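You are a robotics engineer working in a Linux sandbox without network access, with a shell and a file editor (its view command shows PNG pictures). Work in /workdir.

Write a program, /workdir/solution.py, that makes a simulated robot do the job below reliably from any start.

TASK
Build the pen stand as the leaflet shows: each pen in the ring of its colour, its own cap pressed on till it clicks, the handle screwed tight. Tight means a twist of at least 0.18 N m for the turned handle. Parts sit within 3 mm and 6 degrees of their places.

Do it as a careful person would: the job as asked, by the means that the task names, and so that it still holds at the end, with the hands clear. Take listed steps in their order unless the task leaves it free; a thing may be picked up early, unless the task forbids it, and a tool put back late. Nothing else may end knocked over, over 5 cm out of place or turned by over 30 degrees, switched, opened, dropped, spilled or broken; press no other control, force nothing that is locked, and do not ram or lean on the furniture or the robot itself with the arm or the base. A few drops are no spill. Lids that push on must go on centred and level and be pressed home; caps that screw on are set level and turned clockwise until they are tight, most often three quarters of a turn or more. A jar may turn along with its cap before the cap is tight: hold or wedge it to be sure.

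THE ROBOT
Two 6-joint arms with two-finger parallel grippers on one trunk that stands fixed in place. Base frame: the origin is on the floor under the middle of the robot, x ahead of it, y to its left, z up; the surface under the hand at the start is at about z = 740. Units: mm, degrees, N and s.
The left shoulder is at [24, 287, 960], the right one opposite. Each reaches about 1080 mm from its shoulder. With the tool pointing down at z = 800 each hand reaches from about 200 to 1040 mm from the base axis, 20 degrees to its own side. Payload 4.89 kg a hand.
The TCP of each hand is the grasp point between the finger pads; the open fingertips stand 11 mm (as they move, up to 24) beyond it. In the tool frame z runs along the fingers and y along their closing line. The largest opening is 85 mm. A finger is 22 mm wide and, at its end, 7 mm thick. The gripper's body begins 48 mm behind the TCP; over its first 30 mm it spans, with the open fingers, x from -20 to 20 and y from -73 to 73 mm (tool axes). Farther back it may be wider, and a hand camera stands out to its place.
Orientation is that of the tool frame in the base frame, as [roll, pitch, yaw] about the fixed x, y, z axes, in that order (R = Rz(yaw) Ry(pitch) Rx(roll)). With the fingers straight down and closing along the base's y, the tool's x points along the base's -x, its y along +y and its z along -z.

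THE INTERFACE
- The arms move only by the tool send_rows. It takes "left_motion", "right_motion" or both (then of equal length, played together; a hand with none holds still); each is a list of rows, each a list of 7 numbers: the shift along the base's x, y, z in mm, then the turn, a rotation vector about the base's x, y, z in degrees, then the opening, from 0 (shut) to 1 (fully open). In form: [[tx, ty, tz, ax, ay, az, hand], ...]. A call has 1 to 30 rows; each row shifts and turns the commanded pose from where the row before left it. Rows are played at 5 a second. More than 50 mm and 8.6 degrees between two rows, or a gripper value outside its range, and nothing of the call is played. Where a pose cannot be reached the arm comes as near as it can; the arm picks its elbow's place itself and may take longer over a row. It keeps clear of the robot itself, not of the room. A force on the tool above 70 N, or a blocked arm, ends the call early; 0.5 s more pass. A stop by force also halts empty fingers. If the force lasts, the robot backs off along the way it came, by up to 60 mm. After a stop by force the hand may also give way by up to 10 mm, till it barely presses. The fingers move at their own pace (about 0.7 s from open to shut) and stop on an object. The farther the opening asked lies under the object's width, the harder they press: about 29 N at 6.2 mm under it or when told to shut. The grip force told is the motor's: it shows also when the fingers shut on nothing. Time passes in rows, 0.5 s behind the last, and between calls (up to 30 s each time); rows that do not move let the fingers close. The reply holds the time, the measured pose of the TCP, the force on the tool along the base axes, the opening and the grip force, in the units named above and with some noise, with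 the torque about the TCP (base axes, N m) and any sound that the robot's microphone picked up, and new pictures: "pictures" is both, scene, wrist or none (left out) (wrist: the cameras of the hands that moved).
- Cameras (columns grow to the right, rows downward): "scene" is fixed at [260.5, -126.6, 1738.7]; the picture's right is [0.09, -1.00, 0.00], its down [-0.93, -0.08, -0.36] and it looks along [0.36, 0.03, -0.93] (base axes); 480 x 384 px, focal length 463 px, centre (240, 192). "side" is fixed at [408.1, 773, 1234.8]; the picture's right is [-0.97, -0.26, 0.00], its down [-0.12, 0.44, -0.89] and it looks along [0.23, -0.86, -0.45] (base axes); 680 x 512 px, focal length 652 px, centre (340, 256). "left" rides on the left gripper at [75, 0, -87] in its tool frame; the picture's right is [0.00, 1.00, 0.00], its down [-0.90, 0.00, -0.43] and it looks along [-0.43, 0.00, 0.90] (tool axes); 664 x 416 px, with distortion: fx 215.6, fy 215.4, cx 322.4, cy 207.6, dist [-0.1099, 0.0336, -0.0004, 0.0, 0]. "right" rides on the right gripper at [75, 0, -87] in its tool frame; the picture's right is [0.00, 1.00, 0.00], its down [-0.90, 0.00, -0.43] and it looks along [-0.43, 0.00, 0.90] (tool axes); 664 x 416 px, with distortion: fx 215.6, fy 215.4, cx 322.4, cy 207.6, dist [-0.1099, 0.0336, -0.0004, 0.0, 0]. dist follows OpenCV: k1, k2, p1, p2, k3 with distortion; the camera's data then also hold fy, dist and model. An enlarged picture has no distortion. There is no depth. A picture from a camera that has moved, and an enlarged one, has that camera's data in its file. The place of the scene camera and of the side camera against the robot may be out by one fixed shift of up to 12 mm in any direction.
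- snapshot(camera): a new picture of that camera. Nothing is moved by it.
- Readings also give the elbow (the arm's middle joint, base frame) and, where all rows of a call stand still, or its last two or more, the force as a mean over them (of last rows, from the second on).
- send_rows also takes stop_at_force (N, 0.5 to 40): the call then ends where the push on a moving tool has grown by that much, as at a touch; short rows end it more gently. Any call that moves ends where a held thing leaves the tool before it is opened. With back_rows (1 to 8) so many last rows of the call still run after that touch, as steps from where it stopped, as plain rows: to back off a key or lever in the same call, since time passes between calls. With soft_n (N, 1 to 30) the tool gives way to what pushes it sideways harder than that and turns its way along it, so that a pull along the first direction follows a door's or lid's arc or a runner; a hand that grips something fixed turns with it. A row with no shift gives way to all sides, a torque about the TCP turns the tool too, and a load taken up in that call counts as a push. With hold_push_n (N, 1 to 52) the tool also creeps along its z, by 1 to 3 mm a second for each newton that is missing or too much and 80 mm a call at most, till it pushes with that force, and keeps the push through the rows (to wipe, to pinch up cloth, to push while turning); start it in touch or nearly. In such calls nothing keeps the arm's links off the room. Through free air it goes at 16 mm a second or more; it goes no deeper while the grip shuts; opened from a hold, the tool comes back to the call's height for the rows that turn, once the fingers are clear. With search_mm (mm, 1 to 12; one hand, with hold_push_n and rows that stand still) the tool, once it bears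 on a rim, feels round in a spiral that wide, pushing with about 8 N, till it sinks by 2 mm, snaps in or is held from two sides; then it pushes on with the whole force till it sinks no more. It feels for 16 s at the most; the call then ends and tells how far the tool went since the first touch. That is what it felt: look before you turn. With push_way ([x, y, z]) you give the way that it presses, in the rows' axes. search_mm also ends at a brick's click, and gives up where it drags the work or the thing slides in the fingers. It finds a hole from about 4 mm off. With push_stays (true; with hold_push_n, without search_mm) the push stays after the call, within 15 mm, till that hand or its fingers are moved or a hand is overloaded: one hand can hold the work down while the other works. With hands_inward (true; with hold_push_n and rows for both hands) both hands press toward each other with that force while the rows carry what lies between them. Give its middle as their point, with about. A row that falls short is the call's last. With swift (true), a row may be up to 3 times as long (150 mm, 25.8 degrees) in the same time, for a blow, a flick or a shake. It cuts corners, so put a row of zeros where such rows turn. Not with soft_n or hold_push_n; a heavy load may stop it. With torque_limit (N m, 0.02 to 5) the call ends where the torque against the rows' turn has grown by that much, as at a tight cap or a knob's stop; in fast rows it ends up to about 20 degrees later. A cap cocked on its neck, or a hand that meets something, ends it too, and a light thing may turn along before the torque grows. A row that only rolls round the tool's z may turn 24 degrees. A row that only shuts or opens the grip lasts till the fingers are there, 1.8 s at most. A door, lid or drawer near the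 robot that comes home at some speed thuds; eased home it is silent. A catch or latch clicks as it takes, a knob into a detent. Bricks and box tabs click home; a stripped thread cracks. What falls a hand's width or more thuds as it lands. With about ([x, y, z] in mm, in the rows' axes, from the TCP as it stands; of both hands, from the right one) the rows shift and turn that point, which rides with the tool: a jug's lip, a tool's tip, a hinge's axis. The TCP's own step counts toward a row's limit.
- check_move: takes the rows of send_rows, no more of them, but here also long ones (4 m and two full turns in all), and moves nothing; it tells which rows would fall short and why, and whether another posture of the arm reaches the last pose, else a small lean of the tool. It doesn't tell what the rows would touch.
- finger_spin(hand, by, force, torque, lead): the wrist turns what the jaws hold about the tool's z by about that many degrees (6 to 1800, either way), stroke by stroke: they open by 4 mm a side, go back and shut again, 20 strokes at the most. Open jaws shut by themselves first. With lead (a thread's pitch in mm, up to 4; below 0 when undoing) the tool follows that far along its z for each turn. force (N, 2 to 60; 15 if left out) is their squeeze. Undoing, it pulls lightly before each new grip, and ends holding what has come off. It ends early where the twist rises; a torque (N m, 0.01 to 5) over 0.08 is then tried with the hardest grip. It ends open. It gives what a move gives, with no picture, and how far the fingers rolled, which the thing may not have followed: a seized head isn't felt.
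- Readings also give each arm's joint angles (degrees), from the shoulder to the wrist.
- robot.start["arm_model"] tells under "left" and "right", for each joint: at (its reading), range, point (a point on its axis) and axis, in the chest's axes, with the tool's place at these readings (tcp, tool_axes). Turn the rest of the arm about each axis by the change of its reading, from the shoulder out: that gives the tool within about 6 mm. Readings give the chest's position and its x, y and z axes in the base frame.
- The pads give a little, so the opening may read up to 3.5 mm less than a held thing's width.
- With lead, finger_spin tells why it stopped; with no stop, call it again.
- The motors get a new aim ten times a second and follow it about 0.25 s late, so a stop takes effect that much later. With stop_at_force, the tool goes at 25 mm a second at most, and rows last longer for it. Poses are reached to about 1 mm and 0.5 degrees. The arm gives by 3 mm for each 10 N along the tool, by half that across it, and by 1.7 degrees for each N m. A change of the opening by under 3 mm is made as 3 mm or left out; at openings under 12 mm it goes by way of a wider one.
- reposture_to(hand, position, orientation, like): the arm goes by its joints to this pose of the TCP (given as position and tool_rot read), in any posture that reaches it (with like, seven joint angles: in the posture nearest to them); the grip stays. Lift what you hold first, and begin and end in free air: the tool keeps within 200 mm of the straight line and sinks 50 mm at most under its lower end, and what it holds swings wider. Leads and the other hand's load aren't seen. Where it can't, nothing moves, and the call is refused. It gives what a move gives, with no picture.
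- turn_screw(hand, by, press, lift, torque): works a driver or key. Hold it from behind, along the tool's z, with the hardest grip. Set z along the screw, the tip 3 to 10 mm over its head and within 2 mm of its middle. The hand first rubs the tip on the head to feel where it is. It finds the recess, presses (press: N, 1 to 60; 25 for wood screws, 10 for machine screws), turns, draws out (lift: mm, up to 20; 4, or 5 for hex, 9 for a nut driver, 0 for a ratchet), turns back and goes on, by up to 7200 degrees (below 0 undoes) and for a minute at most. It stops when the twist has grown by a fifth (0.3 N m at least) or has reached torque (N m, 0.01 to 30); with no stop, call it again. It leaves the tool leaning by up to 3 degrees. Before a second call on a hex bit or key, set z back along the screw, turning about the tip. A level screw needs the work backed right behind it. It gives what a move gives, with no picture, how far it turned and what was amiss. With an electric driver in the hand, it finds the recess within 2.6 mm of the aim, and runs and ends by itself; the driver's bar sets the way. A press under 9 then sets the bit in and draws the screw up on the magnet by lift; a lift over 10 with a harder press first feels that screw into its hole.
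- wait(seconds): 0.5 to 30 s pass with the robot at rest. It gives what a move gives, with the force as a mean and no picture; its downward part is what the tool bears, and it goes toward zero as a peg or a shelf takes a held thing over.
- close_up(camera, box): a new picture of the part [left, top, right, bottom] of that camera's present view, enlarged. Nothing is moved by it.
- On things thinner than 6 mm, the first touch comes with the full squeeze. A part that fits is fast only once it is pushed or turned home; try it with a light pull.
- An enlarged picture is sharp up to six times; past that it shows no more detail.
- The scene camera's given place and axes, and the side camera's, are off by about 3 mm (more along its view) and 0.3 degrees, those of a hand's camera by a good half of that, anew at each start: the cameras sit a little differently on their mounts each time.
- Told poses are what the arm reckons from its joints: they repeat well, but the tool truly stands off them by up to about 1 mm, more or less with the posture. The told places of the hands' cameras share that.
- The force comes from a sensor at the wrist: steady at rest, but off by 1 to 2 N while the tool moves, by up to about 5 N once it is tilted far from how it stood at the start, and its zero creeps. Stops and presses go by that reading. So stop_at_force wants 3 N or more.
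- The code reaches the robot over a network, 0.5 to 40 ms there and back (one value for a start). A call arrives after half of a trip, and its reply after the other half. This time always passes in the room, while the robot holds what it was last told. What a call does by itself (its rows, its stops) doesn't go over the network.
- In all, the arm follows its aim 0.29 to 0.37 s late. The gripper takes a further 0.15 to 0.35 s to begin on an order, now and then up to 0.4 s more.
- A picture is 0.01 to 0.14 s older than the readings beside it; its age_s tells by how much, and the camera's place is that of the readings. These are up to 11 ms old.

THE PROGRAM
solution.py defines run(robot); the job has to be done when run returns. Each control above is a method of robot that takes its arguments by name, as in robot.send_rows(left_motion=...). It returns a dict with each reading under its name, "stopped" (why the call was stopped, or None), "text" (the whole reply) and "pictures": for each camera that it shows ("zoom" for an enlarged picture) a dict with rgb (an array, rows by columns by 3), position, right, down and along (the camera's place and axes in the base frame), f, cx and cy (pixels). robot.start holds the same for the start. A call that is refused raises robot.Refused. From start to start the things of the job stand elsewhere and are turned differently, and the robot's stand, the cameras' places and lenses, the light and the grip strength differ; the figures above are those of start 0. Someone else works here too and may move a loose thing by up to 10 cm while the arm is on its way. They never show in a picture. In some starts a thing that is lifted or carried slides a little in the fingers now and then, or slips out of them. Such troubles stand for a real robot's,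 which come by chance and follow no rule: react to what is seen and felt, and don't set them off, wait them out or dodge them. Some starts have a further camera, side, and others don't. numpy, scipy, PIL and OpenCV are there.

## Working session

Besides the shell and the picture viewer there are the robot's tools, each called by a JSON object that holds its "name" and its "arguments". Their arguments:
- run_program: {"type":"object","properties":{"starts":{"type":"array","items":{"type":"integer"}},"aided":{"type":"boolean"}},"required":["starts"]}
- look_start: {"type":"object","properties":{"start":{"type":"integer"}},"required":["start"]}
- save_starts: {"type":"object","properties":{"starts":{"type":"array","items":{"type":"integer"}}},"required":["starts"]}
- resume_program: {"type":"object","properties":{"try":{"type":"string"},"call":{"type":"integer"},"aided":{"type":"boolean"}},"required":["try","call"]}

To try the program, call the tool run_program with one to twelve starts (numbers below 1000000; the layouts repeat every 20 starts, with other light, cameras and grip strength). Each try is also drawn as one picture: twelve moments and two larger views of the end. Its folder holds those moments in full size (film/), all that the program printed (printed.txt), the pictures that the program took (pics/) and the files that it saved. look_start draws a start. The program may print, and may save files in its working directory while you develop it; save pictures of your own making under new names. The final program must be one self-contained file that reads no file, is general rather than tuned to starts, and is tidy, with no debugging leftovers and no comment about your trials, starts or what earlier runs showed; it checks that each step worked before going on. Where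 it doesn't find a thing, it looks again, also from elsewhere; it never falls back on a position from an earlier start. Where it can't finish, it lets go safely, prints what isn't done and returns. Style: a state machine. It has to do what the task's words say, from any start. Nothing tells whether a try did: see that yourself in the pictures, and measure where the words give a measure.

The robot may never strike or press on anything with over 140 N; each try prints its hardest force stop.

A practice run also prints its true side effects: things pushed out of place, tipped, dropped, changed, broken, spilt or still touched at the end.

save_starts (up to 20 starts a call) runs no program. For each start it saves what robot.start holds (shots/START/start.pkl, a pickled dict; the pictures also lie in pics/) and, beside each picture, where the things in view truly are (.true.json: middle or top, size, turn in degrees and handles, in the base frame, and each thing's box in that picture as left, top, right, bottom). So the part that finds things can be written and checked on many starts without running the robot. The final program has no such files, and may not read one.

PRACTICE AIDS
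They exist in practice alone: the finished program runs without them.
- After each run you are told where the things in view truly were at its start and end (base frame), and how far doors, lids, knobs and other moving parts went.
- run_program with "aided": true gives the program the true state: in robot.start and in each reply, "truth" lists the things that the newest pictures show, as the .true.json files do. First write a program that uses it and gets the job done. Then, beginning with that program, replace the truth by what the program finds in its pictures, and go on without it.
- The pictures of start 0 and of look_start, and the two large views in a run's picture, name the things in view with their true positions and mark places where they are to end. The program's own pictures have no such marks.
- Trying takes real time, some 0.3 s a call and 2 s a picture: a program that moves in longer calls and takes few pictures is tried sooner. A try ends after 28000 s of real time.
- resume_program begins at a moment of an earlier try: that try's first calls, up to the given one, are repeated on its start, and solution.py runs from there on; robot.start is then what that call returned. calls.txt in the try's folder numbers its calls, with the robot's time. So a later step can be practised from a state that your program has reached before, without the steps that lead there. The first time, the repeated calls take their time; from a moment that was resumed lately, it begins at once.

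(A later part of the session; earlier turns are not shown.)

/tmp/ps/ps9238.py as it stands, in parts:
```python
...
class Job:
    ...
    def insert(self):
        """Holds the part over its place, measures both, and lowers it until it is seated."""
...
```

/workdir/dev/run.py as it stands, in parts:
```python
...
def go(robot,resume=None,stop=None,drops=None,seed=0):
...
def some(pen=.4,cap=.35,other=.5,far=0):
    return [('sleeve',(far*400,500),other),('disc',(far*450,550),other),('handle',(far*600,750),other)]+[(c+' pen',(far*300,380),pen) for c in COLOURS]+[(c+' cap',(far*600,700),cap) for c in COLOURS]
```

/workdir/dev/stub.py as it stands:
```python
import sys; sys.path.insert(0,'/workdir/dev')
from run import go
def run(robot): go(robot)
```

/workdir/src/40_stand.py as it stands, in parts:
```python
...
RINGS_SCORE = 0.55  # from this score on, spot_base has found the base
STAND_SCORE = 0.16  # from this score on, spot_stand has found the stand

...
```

```bash
cd /workdir && sed -i 's/^STAND_SCORE = 0.16 /STAND_SCORE = 0.12 /' src/40_stand.py && grep -n "^STAND_SCORE" src/*.py && cp dev/stub.py solution.py && cat dev/odd.py && sed -n 1,400p src/60_plan.py
```

```text
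src/40_stand.py:6:STAND_SCORE = 0.12  # from this score on, spot_stand has found the stand
import sys,glob,re,json
for d in sorted(sum((glob.glob('/workdir/runs/'+g) for g in sys.argv[1:]),[])):
    print('==',d.split('/')[-1]); head=''; shown=None; feels=[]
    def out(t):
        global shown
        print((head.split(' r')[0].rsplit(' t',1)[0] if 0 else ' '.join(head.split()[:-2])) if shown is not head else '   ..','|',t[:170]); shown=head
    big=lambda t,k,lim:any(max(map(abs,json.loads(m)))>lim for m in re.findall(k+r' (\[[^\]]*\])',t))
    lines=open(d+'/dev.txt').read().split('\n')
    for i,t in enumerate(lines):
        if not t: continue
        if t[0]!=' ':
            head=t
            if 'Traceback' in t: print('\n'.join(lines[i:])); break
            continue
        t=t.strip(); w=t.split()
        if w[0]=='feel':
            z=json.loads(w[2])[2]
            if w[1]=='False': continue
            feels.append(z-10 if head.startswith('insert') else z)
            if not lines[i+1].startswith('  feel'):
                if len(feels)>1 or head.startswith('insert') and not -1<feels[0]<4 or head.startswith(('pick','hand')): out('feel '+' '.join('%.1f'%f for f in feels))
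                feels=[]
        elif w[0]=='study':
            if w[1]=='False' or big(t,'err',2.5): out(t)
        elif w[0]=='shift':
            if w[1]=='None' or big(t,'shift',2) or float(w[3])>5: out(t)
        elif w[0]=='load':
            if w[1]=='False' or float(w[2][1:])<.55 or big(t,' d',3) or big(t,'after err',2.6) or int(w[5][:-3])>4: out(t)
        elif w[0]=='HEARD':
            if not(w[1]=='snap' and head.startswith('press')): out(t)
        elif w[0]=='mark':
            if abs(float(w[1]))>1.2 or float(w[3])<4: out(t)
        elif w[0]=='update':
            if t!='update missing |': out(t)
        elif w[0]=='in_place':
            if w[1]=='False' or head.startswith('survey'): out(t)
        elif t=='base not tracked' or w[0]=='spin' or 'rose to the torque' in t or w[0]=='STOP' and 'TROUBLE' in lines[i+1]: pass
        else: out(t)


# ------------------------------------------------------------------ planning

# What it counts against a grip to open less wide, and to have less room about the hand.
SLACK_COSTS = {6.0: 0.0, 4.0: 0.8, 2.5: 2.5, 1.5: 5.0}
ROOM_COSTS = {9.0: 0.0, 5.5: 0.5, 3.5: 1.5, 2.0: 4.0, 1.0: 8.0, 0.0: np.inf}
EASY = 5.0
HARD = 10.0


def backed(pose, distance):
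    """A pose of the tool, drawn back along the fingers."""
    return pose[0] - pose[1][:, 2] * distance, pose[1]


def raised(pose, height):
    return pose[0] + UP * height, pose[1]


class Grasp:
    """A way to take a part: the hand's pose, what the fingers span and how far they open."""

    def __init__(self, cost, part, tip, axes, width):
        self.cost, self.part, self.width, self.opening = cost, part, width, width
        self.pose = tip - axes[:, 2] * tip_reach(width), axes

    def lead(self):
        """From how far back the hand comes in along its fingers."""
        return float(np.max((self.pose[0] - self.part.bounds(0)) @ self.pose[1][:, 2])
                     + tip_reach(self.width) + 14)

    def room(self, relief):
        axes = self.pose[1]
        closing = [hand_pieces(int(round(width)))[side] for side in (0, 1)
                   for width in (self.width, (self.width + self.opening) / 2)]
        points = self.pose[0] + np.vstack([hand_points(self.opening), *closing]) @ axes.T
        room = relief.clearance(points)
        if room and axes[2, 2] > -0.995:
            for distance in np.linspace(0, self.lead(), 5)[1:]:
                room = min(room, relief.clearance(points - axes[:, 2] * distance))
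        return room


def top_grasps(part):
    """Grips along a standing part."""
    for yaw, rise in itertools.product(range(-165, 166, 15), (0, 5)):
        axes = frame(part.axis, -heading(float(yaw)))
        tip = part.station(part.shape.grip - rise)
        yield Grasp(abs(yaw) / 90 + rise / 2, part, tip, axes, part.shape.width)


def side_grasps(part):
    """Grips across a part that leave its top end free for the other hand."""
    if abs(part.axis[2]) > 0.85:
        ways = [(0, down, -45 * np.sign(part.axis[2])) for down in heading(np.arange(0, 360, 30))]
    else:
        down = frame(part.axis, -UP)[:, 0]
        ways = [(abs(roll) / 10 + abs(pitch) / 15, turn(part.axis * roll) @ down, pitch)
                for roll in (0, -8, 8, -16, 16, -25, 25) for pitch in (0, -10, 10, -20, -30)]
    radius = part.shape.radius(part.shape.hold)
    for (cost, down, pitch), flip in itertools.product(ways, (1, -1)):
        z = down * np.cos(np.radians(pitch)) + part.axis * np.sin(np.radians(pitch))
        axes = frame(z, flip * part.axis)
        cost += angle(z, -UP) / 25 + 0.3 * (1 + axes[0, 0])
        for shift, (depth, shallow) in itertools.product(
                (0, 3, -3, 6, -6, 9), ((0.7, 0), (0.45, 0.8), (0.25, 3))):
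            tip = part.station(part.shape.hold + shift) + z * depth * radius
            yield Grasp(cost + abs(shift) / 4 + shallow, part, tip, axes, 2 * radius)


def end_grasps(part):
    """Grips on both ends of a short lying part."""
    down = frame(part.axis, -UP)[:, 0]
    for roll, skew, flip, shift, depth in itertools.product(
            (0, -15, 15, -30, 30), (0, -10, 10), (1, -1), (0, -6, 6, -9, 9), (6, 3, 0)):
        z = turn(part.axis * roll) @ down
        axes = frame(z, flip * np.cross(turn(z * skew) @ part.axis, z))
        cost = (1.5 + abs(roll) / 15 + abs(skew) / 6 + abs(shift) / 4 + (6 - depth) / 3
                + 0.3 * (1 + axes[0, 0]))
        tip = part.centre + z * depth + axes[:, 0] * shift
        yield Grasp(cost, part, tip, axes, np.ptp(part.bounds(0) @ axes[:, 1]))


def grasps(part, shifting):
    """The grips that serve to fit a part, or those that serve to shift it."""
    if part.shape is SLEEVE and part.axis[2] > 0:
        part = part.reversed()
    if part.shape is DISC or part.standing():
        return list(top_grasps(part))
    if part.axis[2] > 0.85:
        return list(side_grasps(part)) if shifting else []
    found = list(side_grasps(part))
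    if part.shape is SLEEVE or part.shape is CAP and shifting:
        found += side_grasps(part.reversed())
    if part.shape in (SLEEVE, CAP) and shifting:
        found += end_grasps(part)
    return found


Push = collections.namedtuple("Push", "cost start shift")


def pushes(part, way, distance):
    """Ways to push a lying part along with the shut fingers."""
    leans = [(0, np.eye(3))] + [(tilt / 12, turn(side * tilt)) for tilt in (14, 28)
                                for side in heading(bearing(way) + np.arange(0, 360, 45))]
    behind = np.max((part.centre - part.skin(7)) @ way) + 4
    for (cost, lean), yaw in itertools.product(leans, (0, 90, 180, 270)):
        axes = lean @ downward(bearing(way) + yaw)
        pads = np.vstack(hand_pieces(0)[:2]) @ axes.T
        tips = pads[pads[:, 2] < pads[:, 2].min() + part.shape.radius(0) + 5]
        middle = np.append(tips.mean(0)[:2], tips[:, 2].min() + 4)
        place = part.centre - middle - way * (behind + np.max((tips - middle) @ way))
        cost += 3 + distance / 50 + 3 * (abs(way @ part.axis) < 0.5) + 0.3 * (1 + axes[0, 0])
        side = np.cross(UP, way) * (np.max((tips - middle) @ np.cross(UP, way)) - 1)
        for aside in (0, 1, -1):
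            yield Push(cost + 1.5 * abs(aside), (place + side * aside, axes), way * (distance + 4))


class Planner:
    """Works out poses and ways from what is known of the scene. It moves nothing."""

    MARGIN = 14.0

    def __init__(self, rig, scene):
        self.rig, self.scene = rig, scene

    def park_pose(self, arm):
        """Aside from the work, with the stand in the camera's view."""
        place = self.scene.base.centre + [-10, 280 * arm.side, 215]
        return place, turn(-X * arm.side * 25) @ downward()

    def apart(self, arm, pose):
        """Whether the hand at this pose would be well clear of the other one."""
        other = self.rig.other(arm)
        mine = pose[0] + arm.body()[::17] @ pose[1].T
        theirs = other.place + other.body()[::17] @ other.axes.T
        return np.linalg.norm(mine[:, None] - theirs, axis=-1).min() > 70

    def lack(self, relief, points):
        """How much higher points have to be to pass safely."""
        return self.MARGIN - float(relief.gaps(points, self.MARGIN).min())

    def cleared(self, arm, pose):
        """A pose, raised as far as it takes to be safe there."""
        relief = self.scene.relief(pose[0], 330, 4.0, self.scene.others())
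        return raised(pose, max(self.lack(relief, pose[0] + arm.body() @ pose[1].T), 0))

    def route(self, arm, goal):
        """The corners of a safe way to a pose: up, across and down. None if it is out of reach."""
        if not arm.reaches(goal):
            return None
        start, body = arm.pose, arm.body()
        poses = [start] + arm.way(start, goal, arm.read("joint angles"), 12)[0]
        relief = self.scene.relief([start[0], goal[0]], 330, 4.0, self.scene.others())
        lacks = [(self.lack(relief, place + body @ axes.T), place[2]) for place, axes in poses]
        level = max((lack + z for lack, z in lacks if lack > 0), default=0)
        turns = [raised(pose, level - pose[0][2]) for pose in (start, goal)
                 if level > pose[0][2] + 1]
        return turns if arm.reaches(*turns, goal) else None

    def look_poses(self, arm, part):
        """Poses for slanting views of a part, the best pair first."""
        others = self.scene.others(part)
        relief = self.scene.relief(part.centre, 420, 3.0, others)
        sights = part.bounds(0)[::5]
        sights = sights[sights[:, 2] >= part.centre[2] - 1]
        hand = self.scene.relief(part.centre, 420, 4.0, others + [part])
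        slant = 0.8 if part.shape in (PEN, CAP) else 0.6
        first = bearing(part.axis) if abs(part.axis[2]) < 0.85 else 0.0
        options = []
        for offset in (38, -38, 142, -142, 75, -75, 105, -105):
            way = unit(UP + slant * heading(first + offset))
            cost = (1.2 if part.shape is CAP else 0.6) * (60 < abs(offset) < 120)
            poses = []
            for yaw, distance in itertools.product((0, 80, -80), (155, 185, 220, 260, 300)):
                axes = turn(align(-UP, -way)) @ downward(yaw)
                camera = part.centre + way * distance
                place = camera - axes @ arm.seat[0]
                if self.lack(hand, place + arm.body() @ axes.T) < 0:
                    lines = sights + (camera - sights) * np.linspace(0.02, 0.8, 50)[:, None, None]
                    hidden = np.mean(relief.gaps(lines).min(0) < 0)
                    poses.append((cost + 4 * hidden + distance / 100 + abs(yaw) / 200, place, axes))
            for total, *pose in sorted(poses, key=lambda p: p[0])[:4]:
                if self.apart(arm, pose) and arm.reaches(raised(pose, 110), pose):
                    options.append((total + 0.4 * way[0], way, tuple(pose)))
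                    break
        if len(options) < 2:
            raise Trouble(f"there is no place to look at the {part} from")
        options.sort(key=lambda option: option[0])
        pair = min(itertools.combinations(range(len(options)), 2), key=lambda ij: (
            options[ij[0]][0] + options[ij[1]][0]
            + self.pair_cost(part, options[ij[0]][1], options[ij[1]][1])))
        order = [*pair, *(i for i in range(len(options)) if i not in pair)]
        return [options[i][2] for i in order]

    @staticmethod
    def pair_cost(part, first, second):
        """What counts against two views that are too alike to tell how far the part is."""
        baseline = length(np.cross(first - second, part.axis))
        both_ends = (first @ part.axis) * (second @ part.axis) < 0
        return 8 * max(0.6 - baseline, 0) + (0 if both_ends or part.shape is not CAP else 0.5)

    def best_grasp(self, part, obstacles, shifting=False, arm=None, good=0.0):
        """The easiest grip on a part, or the first good one, or None."""
        relief = self.scene.relief(part.centre, 260, 1.0, obstacles)
        relief.add_points(np.reshape(part.bumps, (-1, 3)))
        best, least = None, np.inf
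        for grasp in sorted(grasps(part, shifting), key=lambda g: g.cost):
            if least <= max(grasp.cost, good):
                break
            option = None
            for slack, extra in SLACK_COSTS.items():
                if grasp.cost + extra < (option.cost if option else least):
                    trial = copy.copy(grasp)
                    trial.opening = grasp.width + 2 * slack
                    trial.cost += extra + ROOM_COSTS[trial.room(relief)]
                    if trial.cost < (option.cost if option else least):
                        option = trial
            if option and (arm is None or arm.reaches(backed(option.pose, 100), option.pose)):
                best, least = option, option.cost
        return best

    def grasp_cost(self, part, obstacles, shifting=False):
        """How hard a part is to take among these obstacles."""
        obstacles = [p for p in obstacles if p is not part]
        grasp = self.best_grasp(part, obstacles, shifting, good=EASY / 2)
        if grasp is None:
            return np.inf
        spine = part.centre + part.axis * np.linspace(part.shape.top, part.shape.foot, 30)[:, None]
        above = Relief(spine, 10, 1.0, 0.0)
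        for other in obstacles:
            above.add_points(other.skin())
        return grasp.cost + 10 * (above.gaps(spine[3:-3], 2.0).min() < 0)

    def best_push(self, part, arm=None):
        """The easiest push that takes a lying part to where it can be gripped, or None."""
        obstacles, options = self.scene.others(part), []
        relief = self.scene.relief(part.centre, 400, 1.0, obstacles)
        relief.add_points(np.reshape(part.bumps, (-1, 3)))
        spine = part.station(np.linspace(part.shape.top + 6, part.shape.foot - 6, 9)[:, None])
        lying = part.shape is not DISC and abs(part.axis[2]) < 0.5
        for way in heading(bearing(part.axis) + np.arange(0, 360, 90)) if lying else ():
            for distance in (25, 45, 70, 100, 135):
                steps = way * np.linspace(0, distance, 21)[:, None, None]
                if relief.gaps(spine + steps[1:], 5.0).min() < part.shape.radius(0) - 4:
                    break
                after = self.grasp_cost(part.moved(way * distance, np.eye(3)), obstacles, True)
                options += [push._replace(cost=push.cost + after / 2)
                            for push in pushes(part, way, distance) if after < HARD]
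                if after < EASY / 2:
                    break
        best, least = None, np.inf
        for cost, (place, axes), shift in sorted(options, key=lambda push: push.cost):
            if cost < least:
                points = hand_points(0) @ axes.T + np.linspace(place, place + shift, 6)[:, None]
                cost += ROOM_COSTS[relief.clearance(np.vstack(points))]
            if cost < least and (arm is None or arm.reaches((place + UP * 100, axes),
                                                            (place + shift, axes))):
                best, least = Push(cost, (place, axes), shift), cost
        return best

    def shift_cost(self, part):
        """How hard a part is to move out of its place, by a grip or else by a push."""
        cost = self.grasp_cost(part, self.scene.others(), True)
        push = self.best_push(part) if cost >= HARD else None
        return min(cost, push.cost) if push else cost

    def with_stand_full(self):
        """The pens and caps as they will stand, and the other parts as they lie now."""
        full = [self.scene.home(p) for p in self.scene.parts if p.shape is not HANDLE]
        return full, [p for p in self.scene.others(*self.scene.done) if p.shape in (CAP, HANDLE)]

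    def hemmed_in(self):
        """The parts that could not be taken well with the stand full, and their neighbours."""
        full, left = self.with_stand_full()
        while True:
            free = [p for p in left if (p.shape is CAP or len(left) == 1)
                    and self.grasp_cost(p, full + left) < EASY]
            if not free:
                break
            left = [p for p in left if p not in free]
        return [p for p in left if p.shape is CAP or self.grasp_cost(p, full) >= EASY
                or any(length(p.centre - q.centre) < 85 for q in left if q is not p)]

    def free_pose(self, arm, part):
        """A pose that sets the load down where it is in no way and easy to take again."""
        full, lying = self.with_stand_full()
        load, present = arm.held(), self.scene.others(part)
        upright = arm.load.axis[2] > 0.85
        spots = level_grid((-170, -330), (130, 340), 20, TABLE_LEVEL).reshape(-1, 3)
        spots += self.scene.base.centre
        relief = self.scene.relief(spots, 330, 2.0, present)
        options = []
        for spot in spots[(spots[:, 1] - self.scene.base.centre[1]) * arm.side > 0]:
            reach = 14 + (max(p[:, 1].max() for p in part.shape.pieces) if upright
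                          else part.shape.foot)
            ground = -relief.gaps(level_grid(spot - reach, spot + reach, 3, 0))
            if np.ptp(ground) < 1 and ground.max() < self.scene.level(TRAY_LEVEL) + 2:
                near = max(170 - length((spot - self.scene.base.centre)[:2]), 0)
                options.append((length(spot - load.centre) + 3 * near, spot[:2], ground.max()))
        level = turn(align(load.axis, -UP if upright else load.axis * [1, 1, 0])) @ arm.axes
        for _, spot, ground in sorted(options, key=lambda option: option[0]):
            for spin in (0, 45, -45, 90, -90):
                axes = turn(UP * spin) @ level
                points = np.vstack([arm.load.skin(), hand_points(arm.width)]) @ axes.T
                place = np.append(spot - (axes @ arm.load.centre)[:2], ground - points[:, 2].min())
                hand = place + UP * 2 + hand_points(arm.width + 16) @ axes.T
                there = arm.load.moved(place, axes)
                if (relief.clearance(hand) > 5 and arm.reaches(raised((place, axes), 60))
                        and self.grasp_cost(there, [p for p in full + lying if p is not part]
                                            if part.shape in (CAP, HANDLE) else present) < EASY):
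                    return place, axes
        raise Trouble(f"there is no free spot for the {part}")

    @staticmethod
    def taking_pose(giver):
        """Where the other hand grips, along the part, what the giver holds out to it."""
        part = giver.held()
        pads = giver.place + hand_pieces(int(round(giver.width)))[0] @ giver.axes.T
        stations = (pads - part.centre) @ part.axis
        aside = np.abs((pads - part.centre) @ np.cross(part.axis, giver.axes[:, 1]))
        station = min(part.shape.grip, stations[aside < part.shape.width / 2 + 12].min() - 2)
        if station < part.shape.grip - 10:
            raise Trouble(f"too little of the {part} is free to take it over")
        axes = frame(part.axis, giver.axes[:, 1] * -np.sign(giver.axes[0, 1]))
        return backed((part.station(station), axes), tip_reach(part.shape.width))

    def giving_pose(self, giver):
        """Where the giver holds its load out: low over the table, in front of the tray."""
        load, taker, base = giver.load, self.rig.other(giver), self.scene.base.centre
        axes = frame(-UP, Y * giver.side) @ frame(UP + load.axis, load.axis - UP).T
        relief = self.scene.relief(base - X * 190, 420, 4.0, self.scene.others())
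        options = []
        for x, y in itertools.product((-190, -160, -220, -130), (0, -50, 50)):
            place = base + [x, y, TABLE_LEVEL] - axes @ load.centre
            part = load.moved(place, axes)
            taking = backed((part.station(load.shape.grip), frame(part.axis, -X)), 24)
            points = np.vstack([place + giver.body() @ axes.T,
                                taking[0] + hand_points(50) @ taking[1].T])
            for extra in (4, 50):
                height = self.lack(relief, points) + extra
                cost = height + abs(x + 190) / 2 + abs(y) / 4
                options.append((cost, raised((place, axes), height), raised(taking, height)))
        for _, giving, taking in sorted(options, key=lambda option: option[0]):
            if (giver.reaches(raised(giving, 100), giving, backed(giving, 60))
                    and taker.reaches(backed(taking, 70), taking)):
                return giving
        raise Trouble("the hands cannot meet")

    def seat_pose(self, arm, part, yaw):
        """The pose of the hand that has its load at the part's place in the stand."""
        axes = downward(yaw) @ turn(align(arm.load.axis, UP))
        if arm.load.mark is not None:
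            spin = wrap(self.scene.base.phase - bearing(axes @ arm.load.mark), RING_STEP)
            axes = turn(UP * spin) @ axes
        return self.scene.home(part).centre - axes @ arm.load.centre, axes

    def seat_yaw(self, arm, part):
        """The yaw of the hand that leaves it most room at the part's place."""
        around = [p for p in self.scene.others() if p.colour != part.colour or p.shape is not PEN]
        relief = self.scene.relief(self.scene.base.centre, 300, 1.5, around)
        best, least = None, np.inf
        for yaw in sorted(range(-120, 121, 10), key=abs):
            pose = self.seat_pose(arm, part, yaw)
            points = pose[0] + np.vstack([hand_points(arm.width + w) for w in (0, 12)]) @ pose[1].T
            cost = abs(yaw) / 120 + ROOM_COSTS[relief.clearance(points)]
            if cost < least and arm.reaches(raised(pose, 120), pose):
                best, least = yaw, cost
        if best is None:
            raise Trouble(f"the hand has no room at the place of the {part}")
        return best
```

{"name": "run_program", "arguments": {"starts": [212,217,220,221,222,223], "aided": true}}

```text
start 212: the program ran to its end; ended at 1120 s after 546 calls; force stops 0; side effects: none; picture: runs/033_start212/film.png
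truly, at the start (base frame, mm): wooden sleeve middle [464.0, -141.0, 771.0], turned -17.0 degrees; clear guide disc middle [622.0, 360.0, 761.0], turned -8.0 degrees; red paint pen middle [495.0, 239.0, 812.0], turned -90.0 degrees; orange paint pen middle [675.0, 215.0, 812.0], turned -90.0 degrees; yellow paint pen middle [495.0, 380.0, 812.0], turned -90.0 degrees; green paint pen middle [620.0, 215.0, 812.0], turned -90.0 degrees; blue paint pen middle [495.0, 286.0, 812.0], turned -90.0 degrees; purple paint pen middle [495.0, 192.0, 812.0], turned -90.0 degrees; pink paint pen middle [495.0, 333.0, 812.0], turned -90.0 degrees; red pen cap middle [615.0, -165.0, 759.0], turned 157.0 degrees; orange pen cap middle [575.0, -20.0, 759.0], turned 66.0 degrees; yellow pen cap middle [419.0, -74.0, 748.0], turned -46.0 degrees; green pen cap middle [423.0, -198.0, 748.0], turned -177.0 degrees; blue pen cap middle [676.0, -221.0, 759.0], turned -53.0 degrees; purple pen cap middle [522.0, -170.0, 759.0], turned -115.0 degrees; pink pen cap middle [508.0, -42.0, 759.0], turned 7.0 degrees
truly, at the end (base frame, mm): wooden sleeve middle [550.0, 80.0, 795.0], turned -17.0 degrees; clear guide disc middle [550.0, 79.0, 825.0], turned 13.0 degrees; red paint pen middle [500.0, 80.0, 824.0], turned -30.0 degrees; orange paint pen middle [519.0, 41.0, 824.0], turned -170.0 degrees; yellow paint pen middle [561.0, 31.0, 824.0], turned -51.0 degrees; green paint pen middle [596.0, 58.0, 824.0], turned -80.0 degrees; blue paint pen middle [595.0, 101.0, 824.0], turned 30.0 degrees; purple paint pen middle [561.0, 128.0, 824.0], turned -140.0 degrees; pink paint pen middle [519.0, 119.0, 824.0], turned -60.0 degrees; red pen cap middle [500.0, 80.0, 872.0], turned 180.0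 degrees; orange pen cap middle [519.0, 41.0, 872.0], turned 169.0 degrees; yellow pen cap middle [561.0, 31.0, 872.0], turned 37.0 degrees; green pen cap middle [596.0, 58.0, 872.0], turned -180.0 degrees; blue pen cap middle [595.0, 101.0, 872.0], turned 142.0 degrees; purple pen cap middle [562.0, 128.0, 872.0], turned -162.0 degrees; pink pen cap middle [519.0, 119.0, 872.0], turned -174.0 degrees
the sleeve is in its place
the disc is in its place
the red pen is in its place
the orange pen is in its place
the yellow pen is in its place
the green pen is in its place
the blue pen is in its place
the purple pen is in its place
the pink pen is in its place
the red cap is in its place
the orange cap is in its place
the yellow cap is in its place
the green cap is in its place
the blue cap is in its place
the purple cap is in its place
the pink cap is in its place
the handle is in its place
the pen stand is built

start 217: the program ran to its end; ended at 1276 s after 601 calls; force stops 0; side effects: none; picture: runs/033_start217/film.png
truly, at the start (base frame, mm): wooden sleeve middle [700.0, -29.0, 771.0], turned -85.0 degrees; clear guide disc middle [736.0, 347.0, 761.0], turned 4.0 degrees; red paint pen middle [545.0, 189.0, 812.0], turned -90.0 degrees; orange paint pen middle [725.0, 165.0, 812.0], turned -90.0 degrees; yellow paint pen middle [545.0, 330.0, 812.0], turned -90.0 degrees; green paint pen middle [670.0, 165.0, 812.0], turned -90.0 degrees; blue paint pen middle [545.0, 236.0, 812.0], turned -90.0 degrees; purple paint pen middle [545.0, 142.0, 812.0], turned -90.0 degrees; pink paint pen middle [545.0, 283.0, 812.0], turned -90.0 degrees; red pen cap middle [583.0, -105.0, 759.0], turned 86.0 degrees; orange pen cap middle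 [664.0, -188.0, 759.0], turned 177.0 degrees; yellow pen cap middle [627.0, -255.0, 759.0], turned -159.0 degrees; green pen cap middle [564.0, -253.0, 759.0], turned -172.0 degrees; blue pen cap middle [664.0, -278.0, 759.0], turned -154.0 degrees; purple pen cap middle [536.0, -142.0, 760.0], turned -72.0 degrees; pink pen cap middle [619.0, -195.0, 759.0], turned 67.0 degrees
truly, at the end (base frame, mm): wooden sleeve middle [600.0, 29.0, 795.0], turned -85.0 degrees; clear guide disc middle [600.0, 30.0, 825.0], turned -38.0 degrees; red paint pen middle [551.0, 29.0, 824.0], turned -30.0 degrees; orange paint pen middle [569.0, -10.0, 824.0], turned -160.0 degrees; yellow paint pen middle [612.0, -19.0, 824.0], turned -50.0 degrees; green paint pen middle [646.0, 8.0, 824.0], turned -80.0 degrees; blue paint pen middle [645.0, 51.0, 824.0], turned 30.0 degrees; purple paint pen middle [611.0, 78.0, 824.0], turned -140.0 degrees; pink paint pen middle [569.0, 68.0, 824.0], turned -60.0 degrees; red pen cap middle [551.0, 29.0, 872.0], turned 180.0 degrees; orange pen cap middle [569.0, -10.0, 872.0], turned 145.0 degrees; yellow pen cap middle [612.0, -19.0, 872.0], turned -179.0 degrees; green pen cap middle [646.0, 8.0, 872.0], turned -180.0 degrees; blue pen cap middle [645.0, 51.0, 872.0], turned 141.0 degrees; purple pen cap middle [611.0, 78.0, 872.0], turned -178.0 degrees; pink pen cap middle [569.0, 68.0, 872.0], turned -170.0 degrees
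the sleeve is in its place
the disc is in its place
the red pen is in its place
the orange pen is in its place
the yellow pen is in its place
the green pen is in its place
the blue pen is in its place
the purple pen is in its place
the pink pen is in its place
the red cap is in its place
the orange cap is in its place
the yellow cap is in its place
the green cap is in its place
the blue cap is in its place
the purple cap is in its place
the pink cap is in its place
the handle is in its place
the pen stand is built

start 220: the program ran to its end; ended at 1143 s after 552 calls; force stops 0; side effects: none; picture: runs/033_start220/film.png
truly, at the start (base frame, mm): wooden sleeve middle [686.0, 106.0, 771.0], turned 100.0 degrees; clear guide disc middle [756.0, 290.0, 761.0], turned 4.0 degrees; red paint pen middle [595.0, 139.0, 812.0], turned -90.0 degrees; orange paint pen middle [775.0, 115.0, 812.0], turned -90.0 degrees; yellow paint pen middle [595.0, 280.0, 812.0], turned -90.0 degrees; green paint pen middle [720.0, 115.0, 812.0], turned -90.0 degrees; blue paint pen middle [595.0, 186.0, 812.0], turned -90.0 degrees; purple paint pen middle [595.0, 92.0, 812.0], turned -90.0 degrees; pink paint pen middle [595.0, 233.0, 812.0], turned -90.0 degrees; red pen cap middle [741.0, -145.0, 759.0], turned 22.0 degrees; orange pen cap middle [487.0, -151.0, 748.0], turned 157.0 degrees; yellow pen cap middle [638.0, -141.0, 759.0], turned 27.0 degrees; green pen cap middle [587.0, -398.0, 748.0], turned -38.0 degrees; blue pen cap middle [636.0, -301.0, 759.0], turned -117.0 degrees; purple pen cap middle [688.0, -295.0, 759.0], turned -103.0 degrees; pink pen cap middle [775.0, -326.0, 759.0], turned -38.0 degrees
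truly, at the end (base frame, mm): wooden sleeve middle [650.0, -20.0, 795.0], turned 100.0 degrees; clear guide disc middle [650.0, -20.0, 825.0], turned 13.0 degrees; red paint pen middle [600.0, -21.0, 824.0], turned -30.0 degrees; orange paint pen middle [618.0, -59.0, 824.0], turned -180.0 degrees; yellow paint pen middle [661.0, -69.0, 824.0], turned -50.0 degrees; green paint pen middle [695.0, -43.0, 824.0], turned -80.0 degrees; blue paint pen middle [696.0, 2.0, 824.0], turned 29.0 degrees; purple paint pen middle [661.0, 28.0, 824.0], turned -152.0 degrees; pink paint pen middle [620.0, 19.0, 824.0], turned -60.0 degrees; red pen cap middle [600.0, -21.0, 872.0], turned 161.0 degrees; orange pen cap middle [618.0, -59.0, 872.0], turned 123.0 degrees; yellow pen cap middle [661.0, -69.0, 872.0], turned 179.0 degrees; green pen cap middle [695.0, -43.0, 872.0], turned 164.0 degrees; blue pen cap middle [696.0, 2.0, 872.0], turned 141.0 degrees; purple pen cap middle [661.0, 28.0, 872.0], turned 179.0 degrees; pink pen cap middle [620.0, 19.0, 872.0], turned -160.0 degrees
the sleeve is in its place
the disc is in its place
the red pen is in its place
the orange pen is in its place
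the yellow pen is in its place
the green pen is in its place
the blue pen is in its place
the purple pen is in its place
the pink pen is in its place
the red cap is in its place
the orange cap is in its place
the yellow cap is in its place
the green cap is in its place
the blue cap is in its place
the purple cap is in its place
the pink cap is in its place
the handle is in its place
the pen stand is built

start 221: the program ran to its end; ended at 1259 s after 589 calls; force stops 0; side effects: none; picture: runs/033_start221/film.png
truly, at the start (base frame, mm): wooden sleeve middle [532.0, -162.0, 751.0], turned 95.0 degrees; clear guide disc middle [749.0, 355.0, 761.0], turned -122.0 degrees; red paint pen middle [595.0, 189.0, 812.0], turned -90.0 degrees; orange paint pen middle [775.0, 165.0, 812.0], turned -90.0 degrees; yellow paint pen middle [595.0, 330.0, 812.0], turned -90.0 degrees; green paint pen middle [720.0, 165.0, 812.0], turned -90.0 degrees; blue paint pen middle [595.0, 236.0, 812.0], turned -90.0 degrees; purple paint pen middle [595.0, 142.0, 812.0], turned -90.0 degrees; pink paint pen middle [595.0, 283.0, 812.0], turned -90.0 degrees; red pen cap middle [751.0, -308.0, 759.0], turned -174.0 degrees; orange pen cap middle [644.0, -99.0, 759.0], turned 35.0 degrees; yellow pen cap middle [717.0, -111.0, 759.0], turned -23.0 degrees; green pen cap middle [526.0, -294.0, 748.0], turned -39.0 degrees; blue pen cap middle [752.0, 57.0, 759.0], turned -49.0 degrees; purple pen cap middle [680.0, -215.0, 759.0], turned -36.0 degrees; pink pen cap middle [716.0, -216.0, 759.0], turned 134.0 degrees
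truly, at the end (base frame, mm): wooden sleeve middle [649.0, 30.0, 795.0], turned 180.0 degrees; clear guide disc middle [650.0, 30.0, 825.0], turned -142.0 degrees; red paint pen middle [600.0, 30.0, 824.0], turned -30.0 degrees; orange paint pen middle [619.0, -9.0, 824.0], turned -169.0 degrees; yellow paint pen middle [661.0, -19.0, 824.0], turned -50.0 degrees; green paint pen middle [695.0, 9.0, 824.0], turned -80.0 degrees; blue paint pen middle [695.0, 53.0, 824.0], turned 28.0 degrees; purple paint pen middle [661.0, 79.0, 824.0], turned -140.0 degrees; pink paint pen middle [619.0, 69.0, 824.0], turned -59.0 degrees; red pen cap middle [600.0, 30.0, 872.0], turned 180.0 degrees; orange pen cap middle [619.0, -9.0, 872.0], turned 169.0 degrees; yellow pen cap middle [661.0, -19.0, 872.0], turned -179.0 degrees; green pen cap middle [695.0, 9.0, 872.0], turned -180.0 degrees; blue pen cap middle [695.0, 53.0, 872.0], turned -39.0 degrees; purple pen cap middle [661.0, 79.0, 872.0], turned 180.0 degrees; pink pen cap middle [619.0, 69.0, 872.0], turned -160.0 degrees
the sleeve is in its place
the disc is in its place
the red pen is in its place
the orange pen is in its place
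the yellow pen is in its place
the green pen is in its place
the blue pen is in its place
the purple pen is in its place
the pink pen is in its place
the red cap is in its place
the orange cap is in its place
the yellow cap is in its place
the green cap is in its place
the purple cap is in its place
the pink cap is in its place
the blue cap is in its place
the handle is in its place
the pen stand is built

start 222: the program ran to its end; ended at 1090 s after 549 calls; force stops 0; side effects: none; picture: runs/033_start222/film.png
truly, at the start (base frame, mm): wooden sleeve middle [630.0, -171.0, 771.0], turned 160.0 degrees; clear guide disc middle [706.0, 272.0, 761.0], turned -3.0 degrees; red paint pen middle [545.0, 189.0, 812.0], turned -90.0 degrees; orange paint pen middle [725.0, 165.0, 812.0], turned -90.0 degrees; yellow paint pen middle [545.0, 330.0, 812.0], turned -90.0 degrees; green paint pen middle [670.0, 165.0, 812.0], turned -90.0 degrees; blue paint pen middle [545.0, 236.0, 812.0], turned -90.0 degrees; purple paint pen middle [545.0, 142.0, 812.0], turned -90.0 degrees; pink paint pen middle [545.0, 283.0, 812.0], turned -90.0 degrees; red pen cap middle [749.0, -229.0, 759.0], turned 30.0 degrees; orange pen cap middle [531.0, -116.0, 759.0], turned 38.0 degrees; yellow pen cap middle [473.0, -210.0, 748.0], turned 9.0 degrees; green pen cap middle [564.0, -268.0, 759.0], turned -45.0 degrees; blue pen cap middle [593.0, -84.0, 759.0], turned -40.0 degrees; purple pen cap middle [649.0, -307.0, 759.0], turned 122.0 degrees; pink pen cap middle [683.0, -112.0, 759.0], turned 136.0 degrees
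truly, at the end (base frame, mm): wooden sleeve middle [601.0, 31.0, 795.0], turned 159.0 degrees; clear guide disc middle [601.0, 30.0, 825.0], turned 12.0 degrees; red paint pen middle [551.0, 31.0, 824.0], turned -31.0 degrees; orange paint pen middle [569.0, -8.0, 824.0], turned -170.0 degrees; yellow paint pen middle [612.0, -19.0, 824.0], turned -61.0 degrees; green paint pen middle [646.0, 7.0, 824.0], turned -81.0 degrees; blue paint pen middle [647.0, 51.0, 824.0], turned 39.0 degrees; purple paint pen middle [613.0, 79.0, 824.0], turned -131.0 degrees; pink paint pen middle [571.0, 70.0, 824.0], turned -62.0 degrees; red pen cap middle [551.0, 31.0, 872.0], turned -180.0 degrees; orange pen cap middle [569.0, -8.0, 872.0], turned 168.0 degrees; yellow pen cap middle [612.0, -19.0, 872.0], turned -1.0 degrees; green pen cap middle [646.0, 7.0, 872.0], turned 180.0 degrees; blue pen cap middle [647.0, 51.0, 872.0], turned 137.0 degrees; purple pen cap middle [613.0, 79.0, 872.0], turned 177.0 degrees; pink pen cap middle [571.0, 70.0, 872.0], turned -160.0 degrees
the sleeve is in its place
the disc is in its place
the red pen is in its place
the orange pen is in its place
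the yellow pen is in its place
the green pen is in its place
the blue pen is in its place
the purple pen is in its place
the pink pen is in its place
the red cap is in its place
the orange cap is in its place
the yellow cap is in its place
the green cap is in its place
the blue cap is in its place
the purple cap is in its place
the pink cap is in its place
the handle is in its place
the pen stand is built

start 223: the program ran to its end; ended at 1197 s after 593 calls; force stops 0; side effects: none; picture: runs/033_start223/film.png
truly, at the start (base frame, mm): wooden sleeve middle [655.0, -177.0, 771.0], turned -119.0 degrees; clear guide disc middle [652.0, 374.0, 761.0], turned 160.0 degrees; red paint pen middle [495.0, 239.0, 812.0], turned -90.0 degrees; orange paint pen middle [675.0, 215.0, 812.0], turned -90.0 degrees; yellow paint pen middle [495.0, 380.0, 812.0], turned -90.0 degrees; green paint pen middle [620.0, 215.0, 812.0], turned -90.0 degrees; blue paint pen middle [495.0, 286.0, 812.0], turned -90.0 degrees; purple paint pen middle [495.0, 192.0, 812.0], turned -90.0 degrees; pink paint pen middle [495.0, 333.0, 812.0], turned -90.0 degrees; red pen cap middle [445.0, -145.0, 756.0], turned -100.0 degrees; orange pen cap middle [568.0, -248.0, 759.0], turned -168.0 degrees; yellow pen cap middle [700.0, -183.0, 759.0], turned -96.0 degrees; green pen cap middle [439.0, -249.0, 755.0], turned 81.0 degrees; blue pen cap middle [728.0, -159.0, 748.0], turned 4.0 degrees; purple pen cap middle [662.0, -107.0, 759.0], turned 12.0 degrees; pink pen cap middle [477.0, -59.0, 759.0], turned 161.0 degrees
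truly, at the end (base frame, mm): wooden sleeve middle [551.0, 81.0, 795.0], turned -118.0 degrees; clear guide disc middle [551.0, 82.0, 825.0], turned 168.0 degrees; red paint pen middle [501.0, 81.0, 824.0], turned -29.0 degrees; orange paint pen middle [521.0, 42.0, 824.0], turned -169.0 degrees; yellow paint pen middle [563.0, 33.0, 824.0], turned -50.0 degrees; green paint pen middle [596.0, 61.0, 824.0], turned -69.0 degrees; blue paint pen middle [596.0, 104.0, 824.0], turned 41.0 degrees; purple paint pen middle [562.0, 131.0, 824.0], turned -129.0 degrees; pink paint pen middle [519.0, 120.0, 824.0], turned -60.0 degrees; red pen cap middle [501.0, 81.0, 872.0], turned 175.0 degrees; orange pen cap middle [521.0, 42.0, 872.0], turned 159.0 degrees; yellow pen cap middle [563.0, 33.0, 872.0], turned -178.0 degrees; green pen cap middle [596.0, 61.0, 872.0], turned 141.0 degrees; blue pen cap middle [596.0, 104.0, 872.0], turned -112.0 degrees; purple pen cap middle [562.0, 131.0, 872.0], turned 179.0 degrees; pink pen cap middle [519.0, 120.0, 872.0], turned -160.0 degrees
the sleeve is in its place
the disc is in its place
the red pen is in its place
the orange pen is in its place
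the yellow pen is in its place
the green pen is in its place
the blue pen is in its place
the purple pen is in its place
the pink pen is in its place
the red cap is in its place
the orange cap is in its place
the yellow cap is in its place
the green cap is in its place
the blue cap is in its place
the purple cap is in its place
the pink cap is in its place
the handle is in its place
the pen stand is built
```

```bash
cd /workdir && python dev/odd.py '033*' | cut -c1-200
```

```text
== 033_start212
hand_over yellow cap #339 | load True q0.53 d [-0.3,0.0,-1.7] 0deg before err [0.1,-0.8,-0.5] 86deg after err [0.0,-1.8,0.9] 87deg  hollow [-9.0,-0.1]
== 033_start217
insert disc #111 | load True q1.00 d [0.7,-0.1,6.7] 0deg before err [1.1,0.3,7.0] 0deg mark 4.1 after err [0.4,0.1,0.4] 0deg mark 4.1
turn_disc disc #118 | mark -2.9 clar 9.3
hand_over red cap #287 | load True q0.52 d [0.2,0.0,-0.8] 0deg before err [0.1,1.2,0.9] 0deg after err [0.1,0.5,1.3] 0deg  hollow [-9.0,-0.3]
insert green cap #429 | load True q0.48 d [0.6,0.0,-1.9] 0deg before err [0.6,0.0,-1.2] 0deg after err [0.0,0.0,0.7] 1deg
insert blue cap #465 | load True q0.53 d [1.1,0.0,0.4] 0deg before err [0.3,-0.1,0.8] 1deg after err [-0.8,-0.1,0.4] 1deg
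insert purple cap #513 | load True q0.52 d [0.7,0.2,0.5] 0deg before err [-0.5,0.3,0.8] 1deg after err [-1.2,0.5,0.3] 1deg
pick handle #566 | shift [0.4,-2.2,0.0] cost 0.3 open 27.8 tilt 0
hand_over handle #571 | load True q0.73 d [0.7,-0.1,3.2] 3deg before  after
insert handle #582 | feel 4.0
== 033_start220
insert pink cap #498 | load True q0.90 d [-0.3,-0.2,-3.7] 1deg before err [-0.8,-0.1,-3.7] 1deg after err [-0.5,-0.3,-0.0] 1deg
insert handle #533 | feel 4.2
== 033_start221
verify disc #133 | mark -0.0 clar 3.1
hand_over orange cap #329 | load True q0.60 d [2.2,0.0,-1.5] 0deg before err [0.1,-0.0,-0.6] 1deg after err [0.1,-2.7,-1.1] 1deg  hollow [-9.0,-0.0]
inspect yellow cap #354 | study False 2 err [0.1,1.1,0.0] 0deg  hollow [-9.0,2.0]
insert handle #570 | feel 4.5
== 033_start222
insert green pen #173 | feel 13.3 1.5
pick orange cap #290 | shift [1.1,-1.4,0.0] cost 7.2 open 25.2 tilt 0
insert handle #527 | feel 11.0 3.6
== 033_start223
pick blue cap SHIFT #70 | shift [0.1,-0.4,0.0] cost 5.2 open 54.6 tilt 0
verify disc #123 | mark -0.6 clar 3.9
insert orange pen #158 | load True q0.60 d [-2.4,-0.0,-2.1] 2deg before err [-1.0,0.4,0.8] 0deg after err [1.4,0.4,2.9] 1deg
   .. | feel 57.4 57.5 57.3 57.3 14.4 13.7 14.9 13.3 2.9
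inspect red cap #299 | study False 2 err [-0.6,0.4,2.1] 178deg  hollow [-9.0,-9.0]
inspect green cap #407 | study False 2 err [0.0,0.1,0.5] 1deg  hollow [-9.0,-9.0]
hand_over green cap #420 | load True q0.53 d [0.1,0.2,-1.6] 0deg before err [1.1,1.1,-0.7] 12deg after err [0.9,-0.2,0.4] 13deg  hollow [-9.0,-0.1]
insert handle #574 | feel 4.2
```

```bash
cd /workdir && cat > solution.py <<'E'
import sys; sys.path.insert(0,'/workdir/dev')
from run import go,some
def run(robot): go(robot,drops=some(pen=.3,cap=.25,other=.3),seed=7)
E
```

```text
(no output)
```

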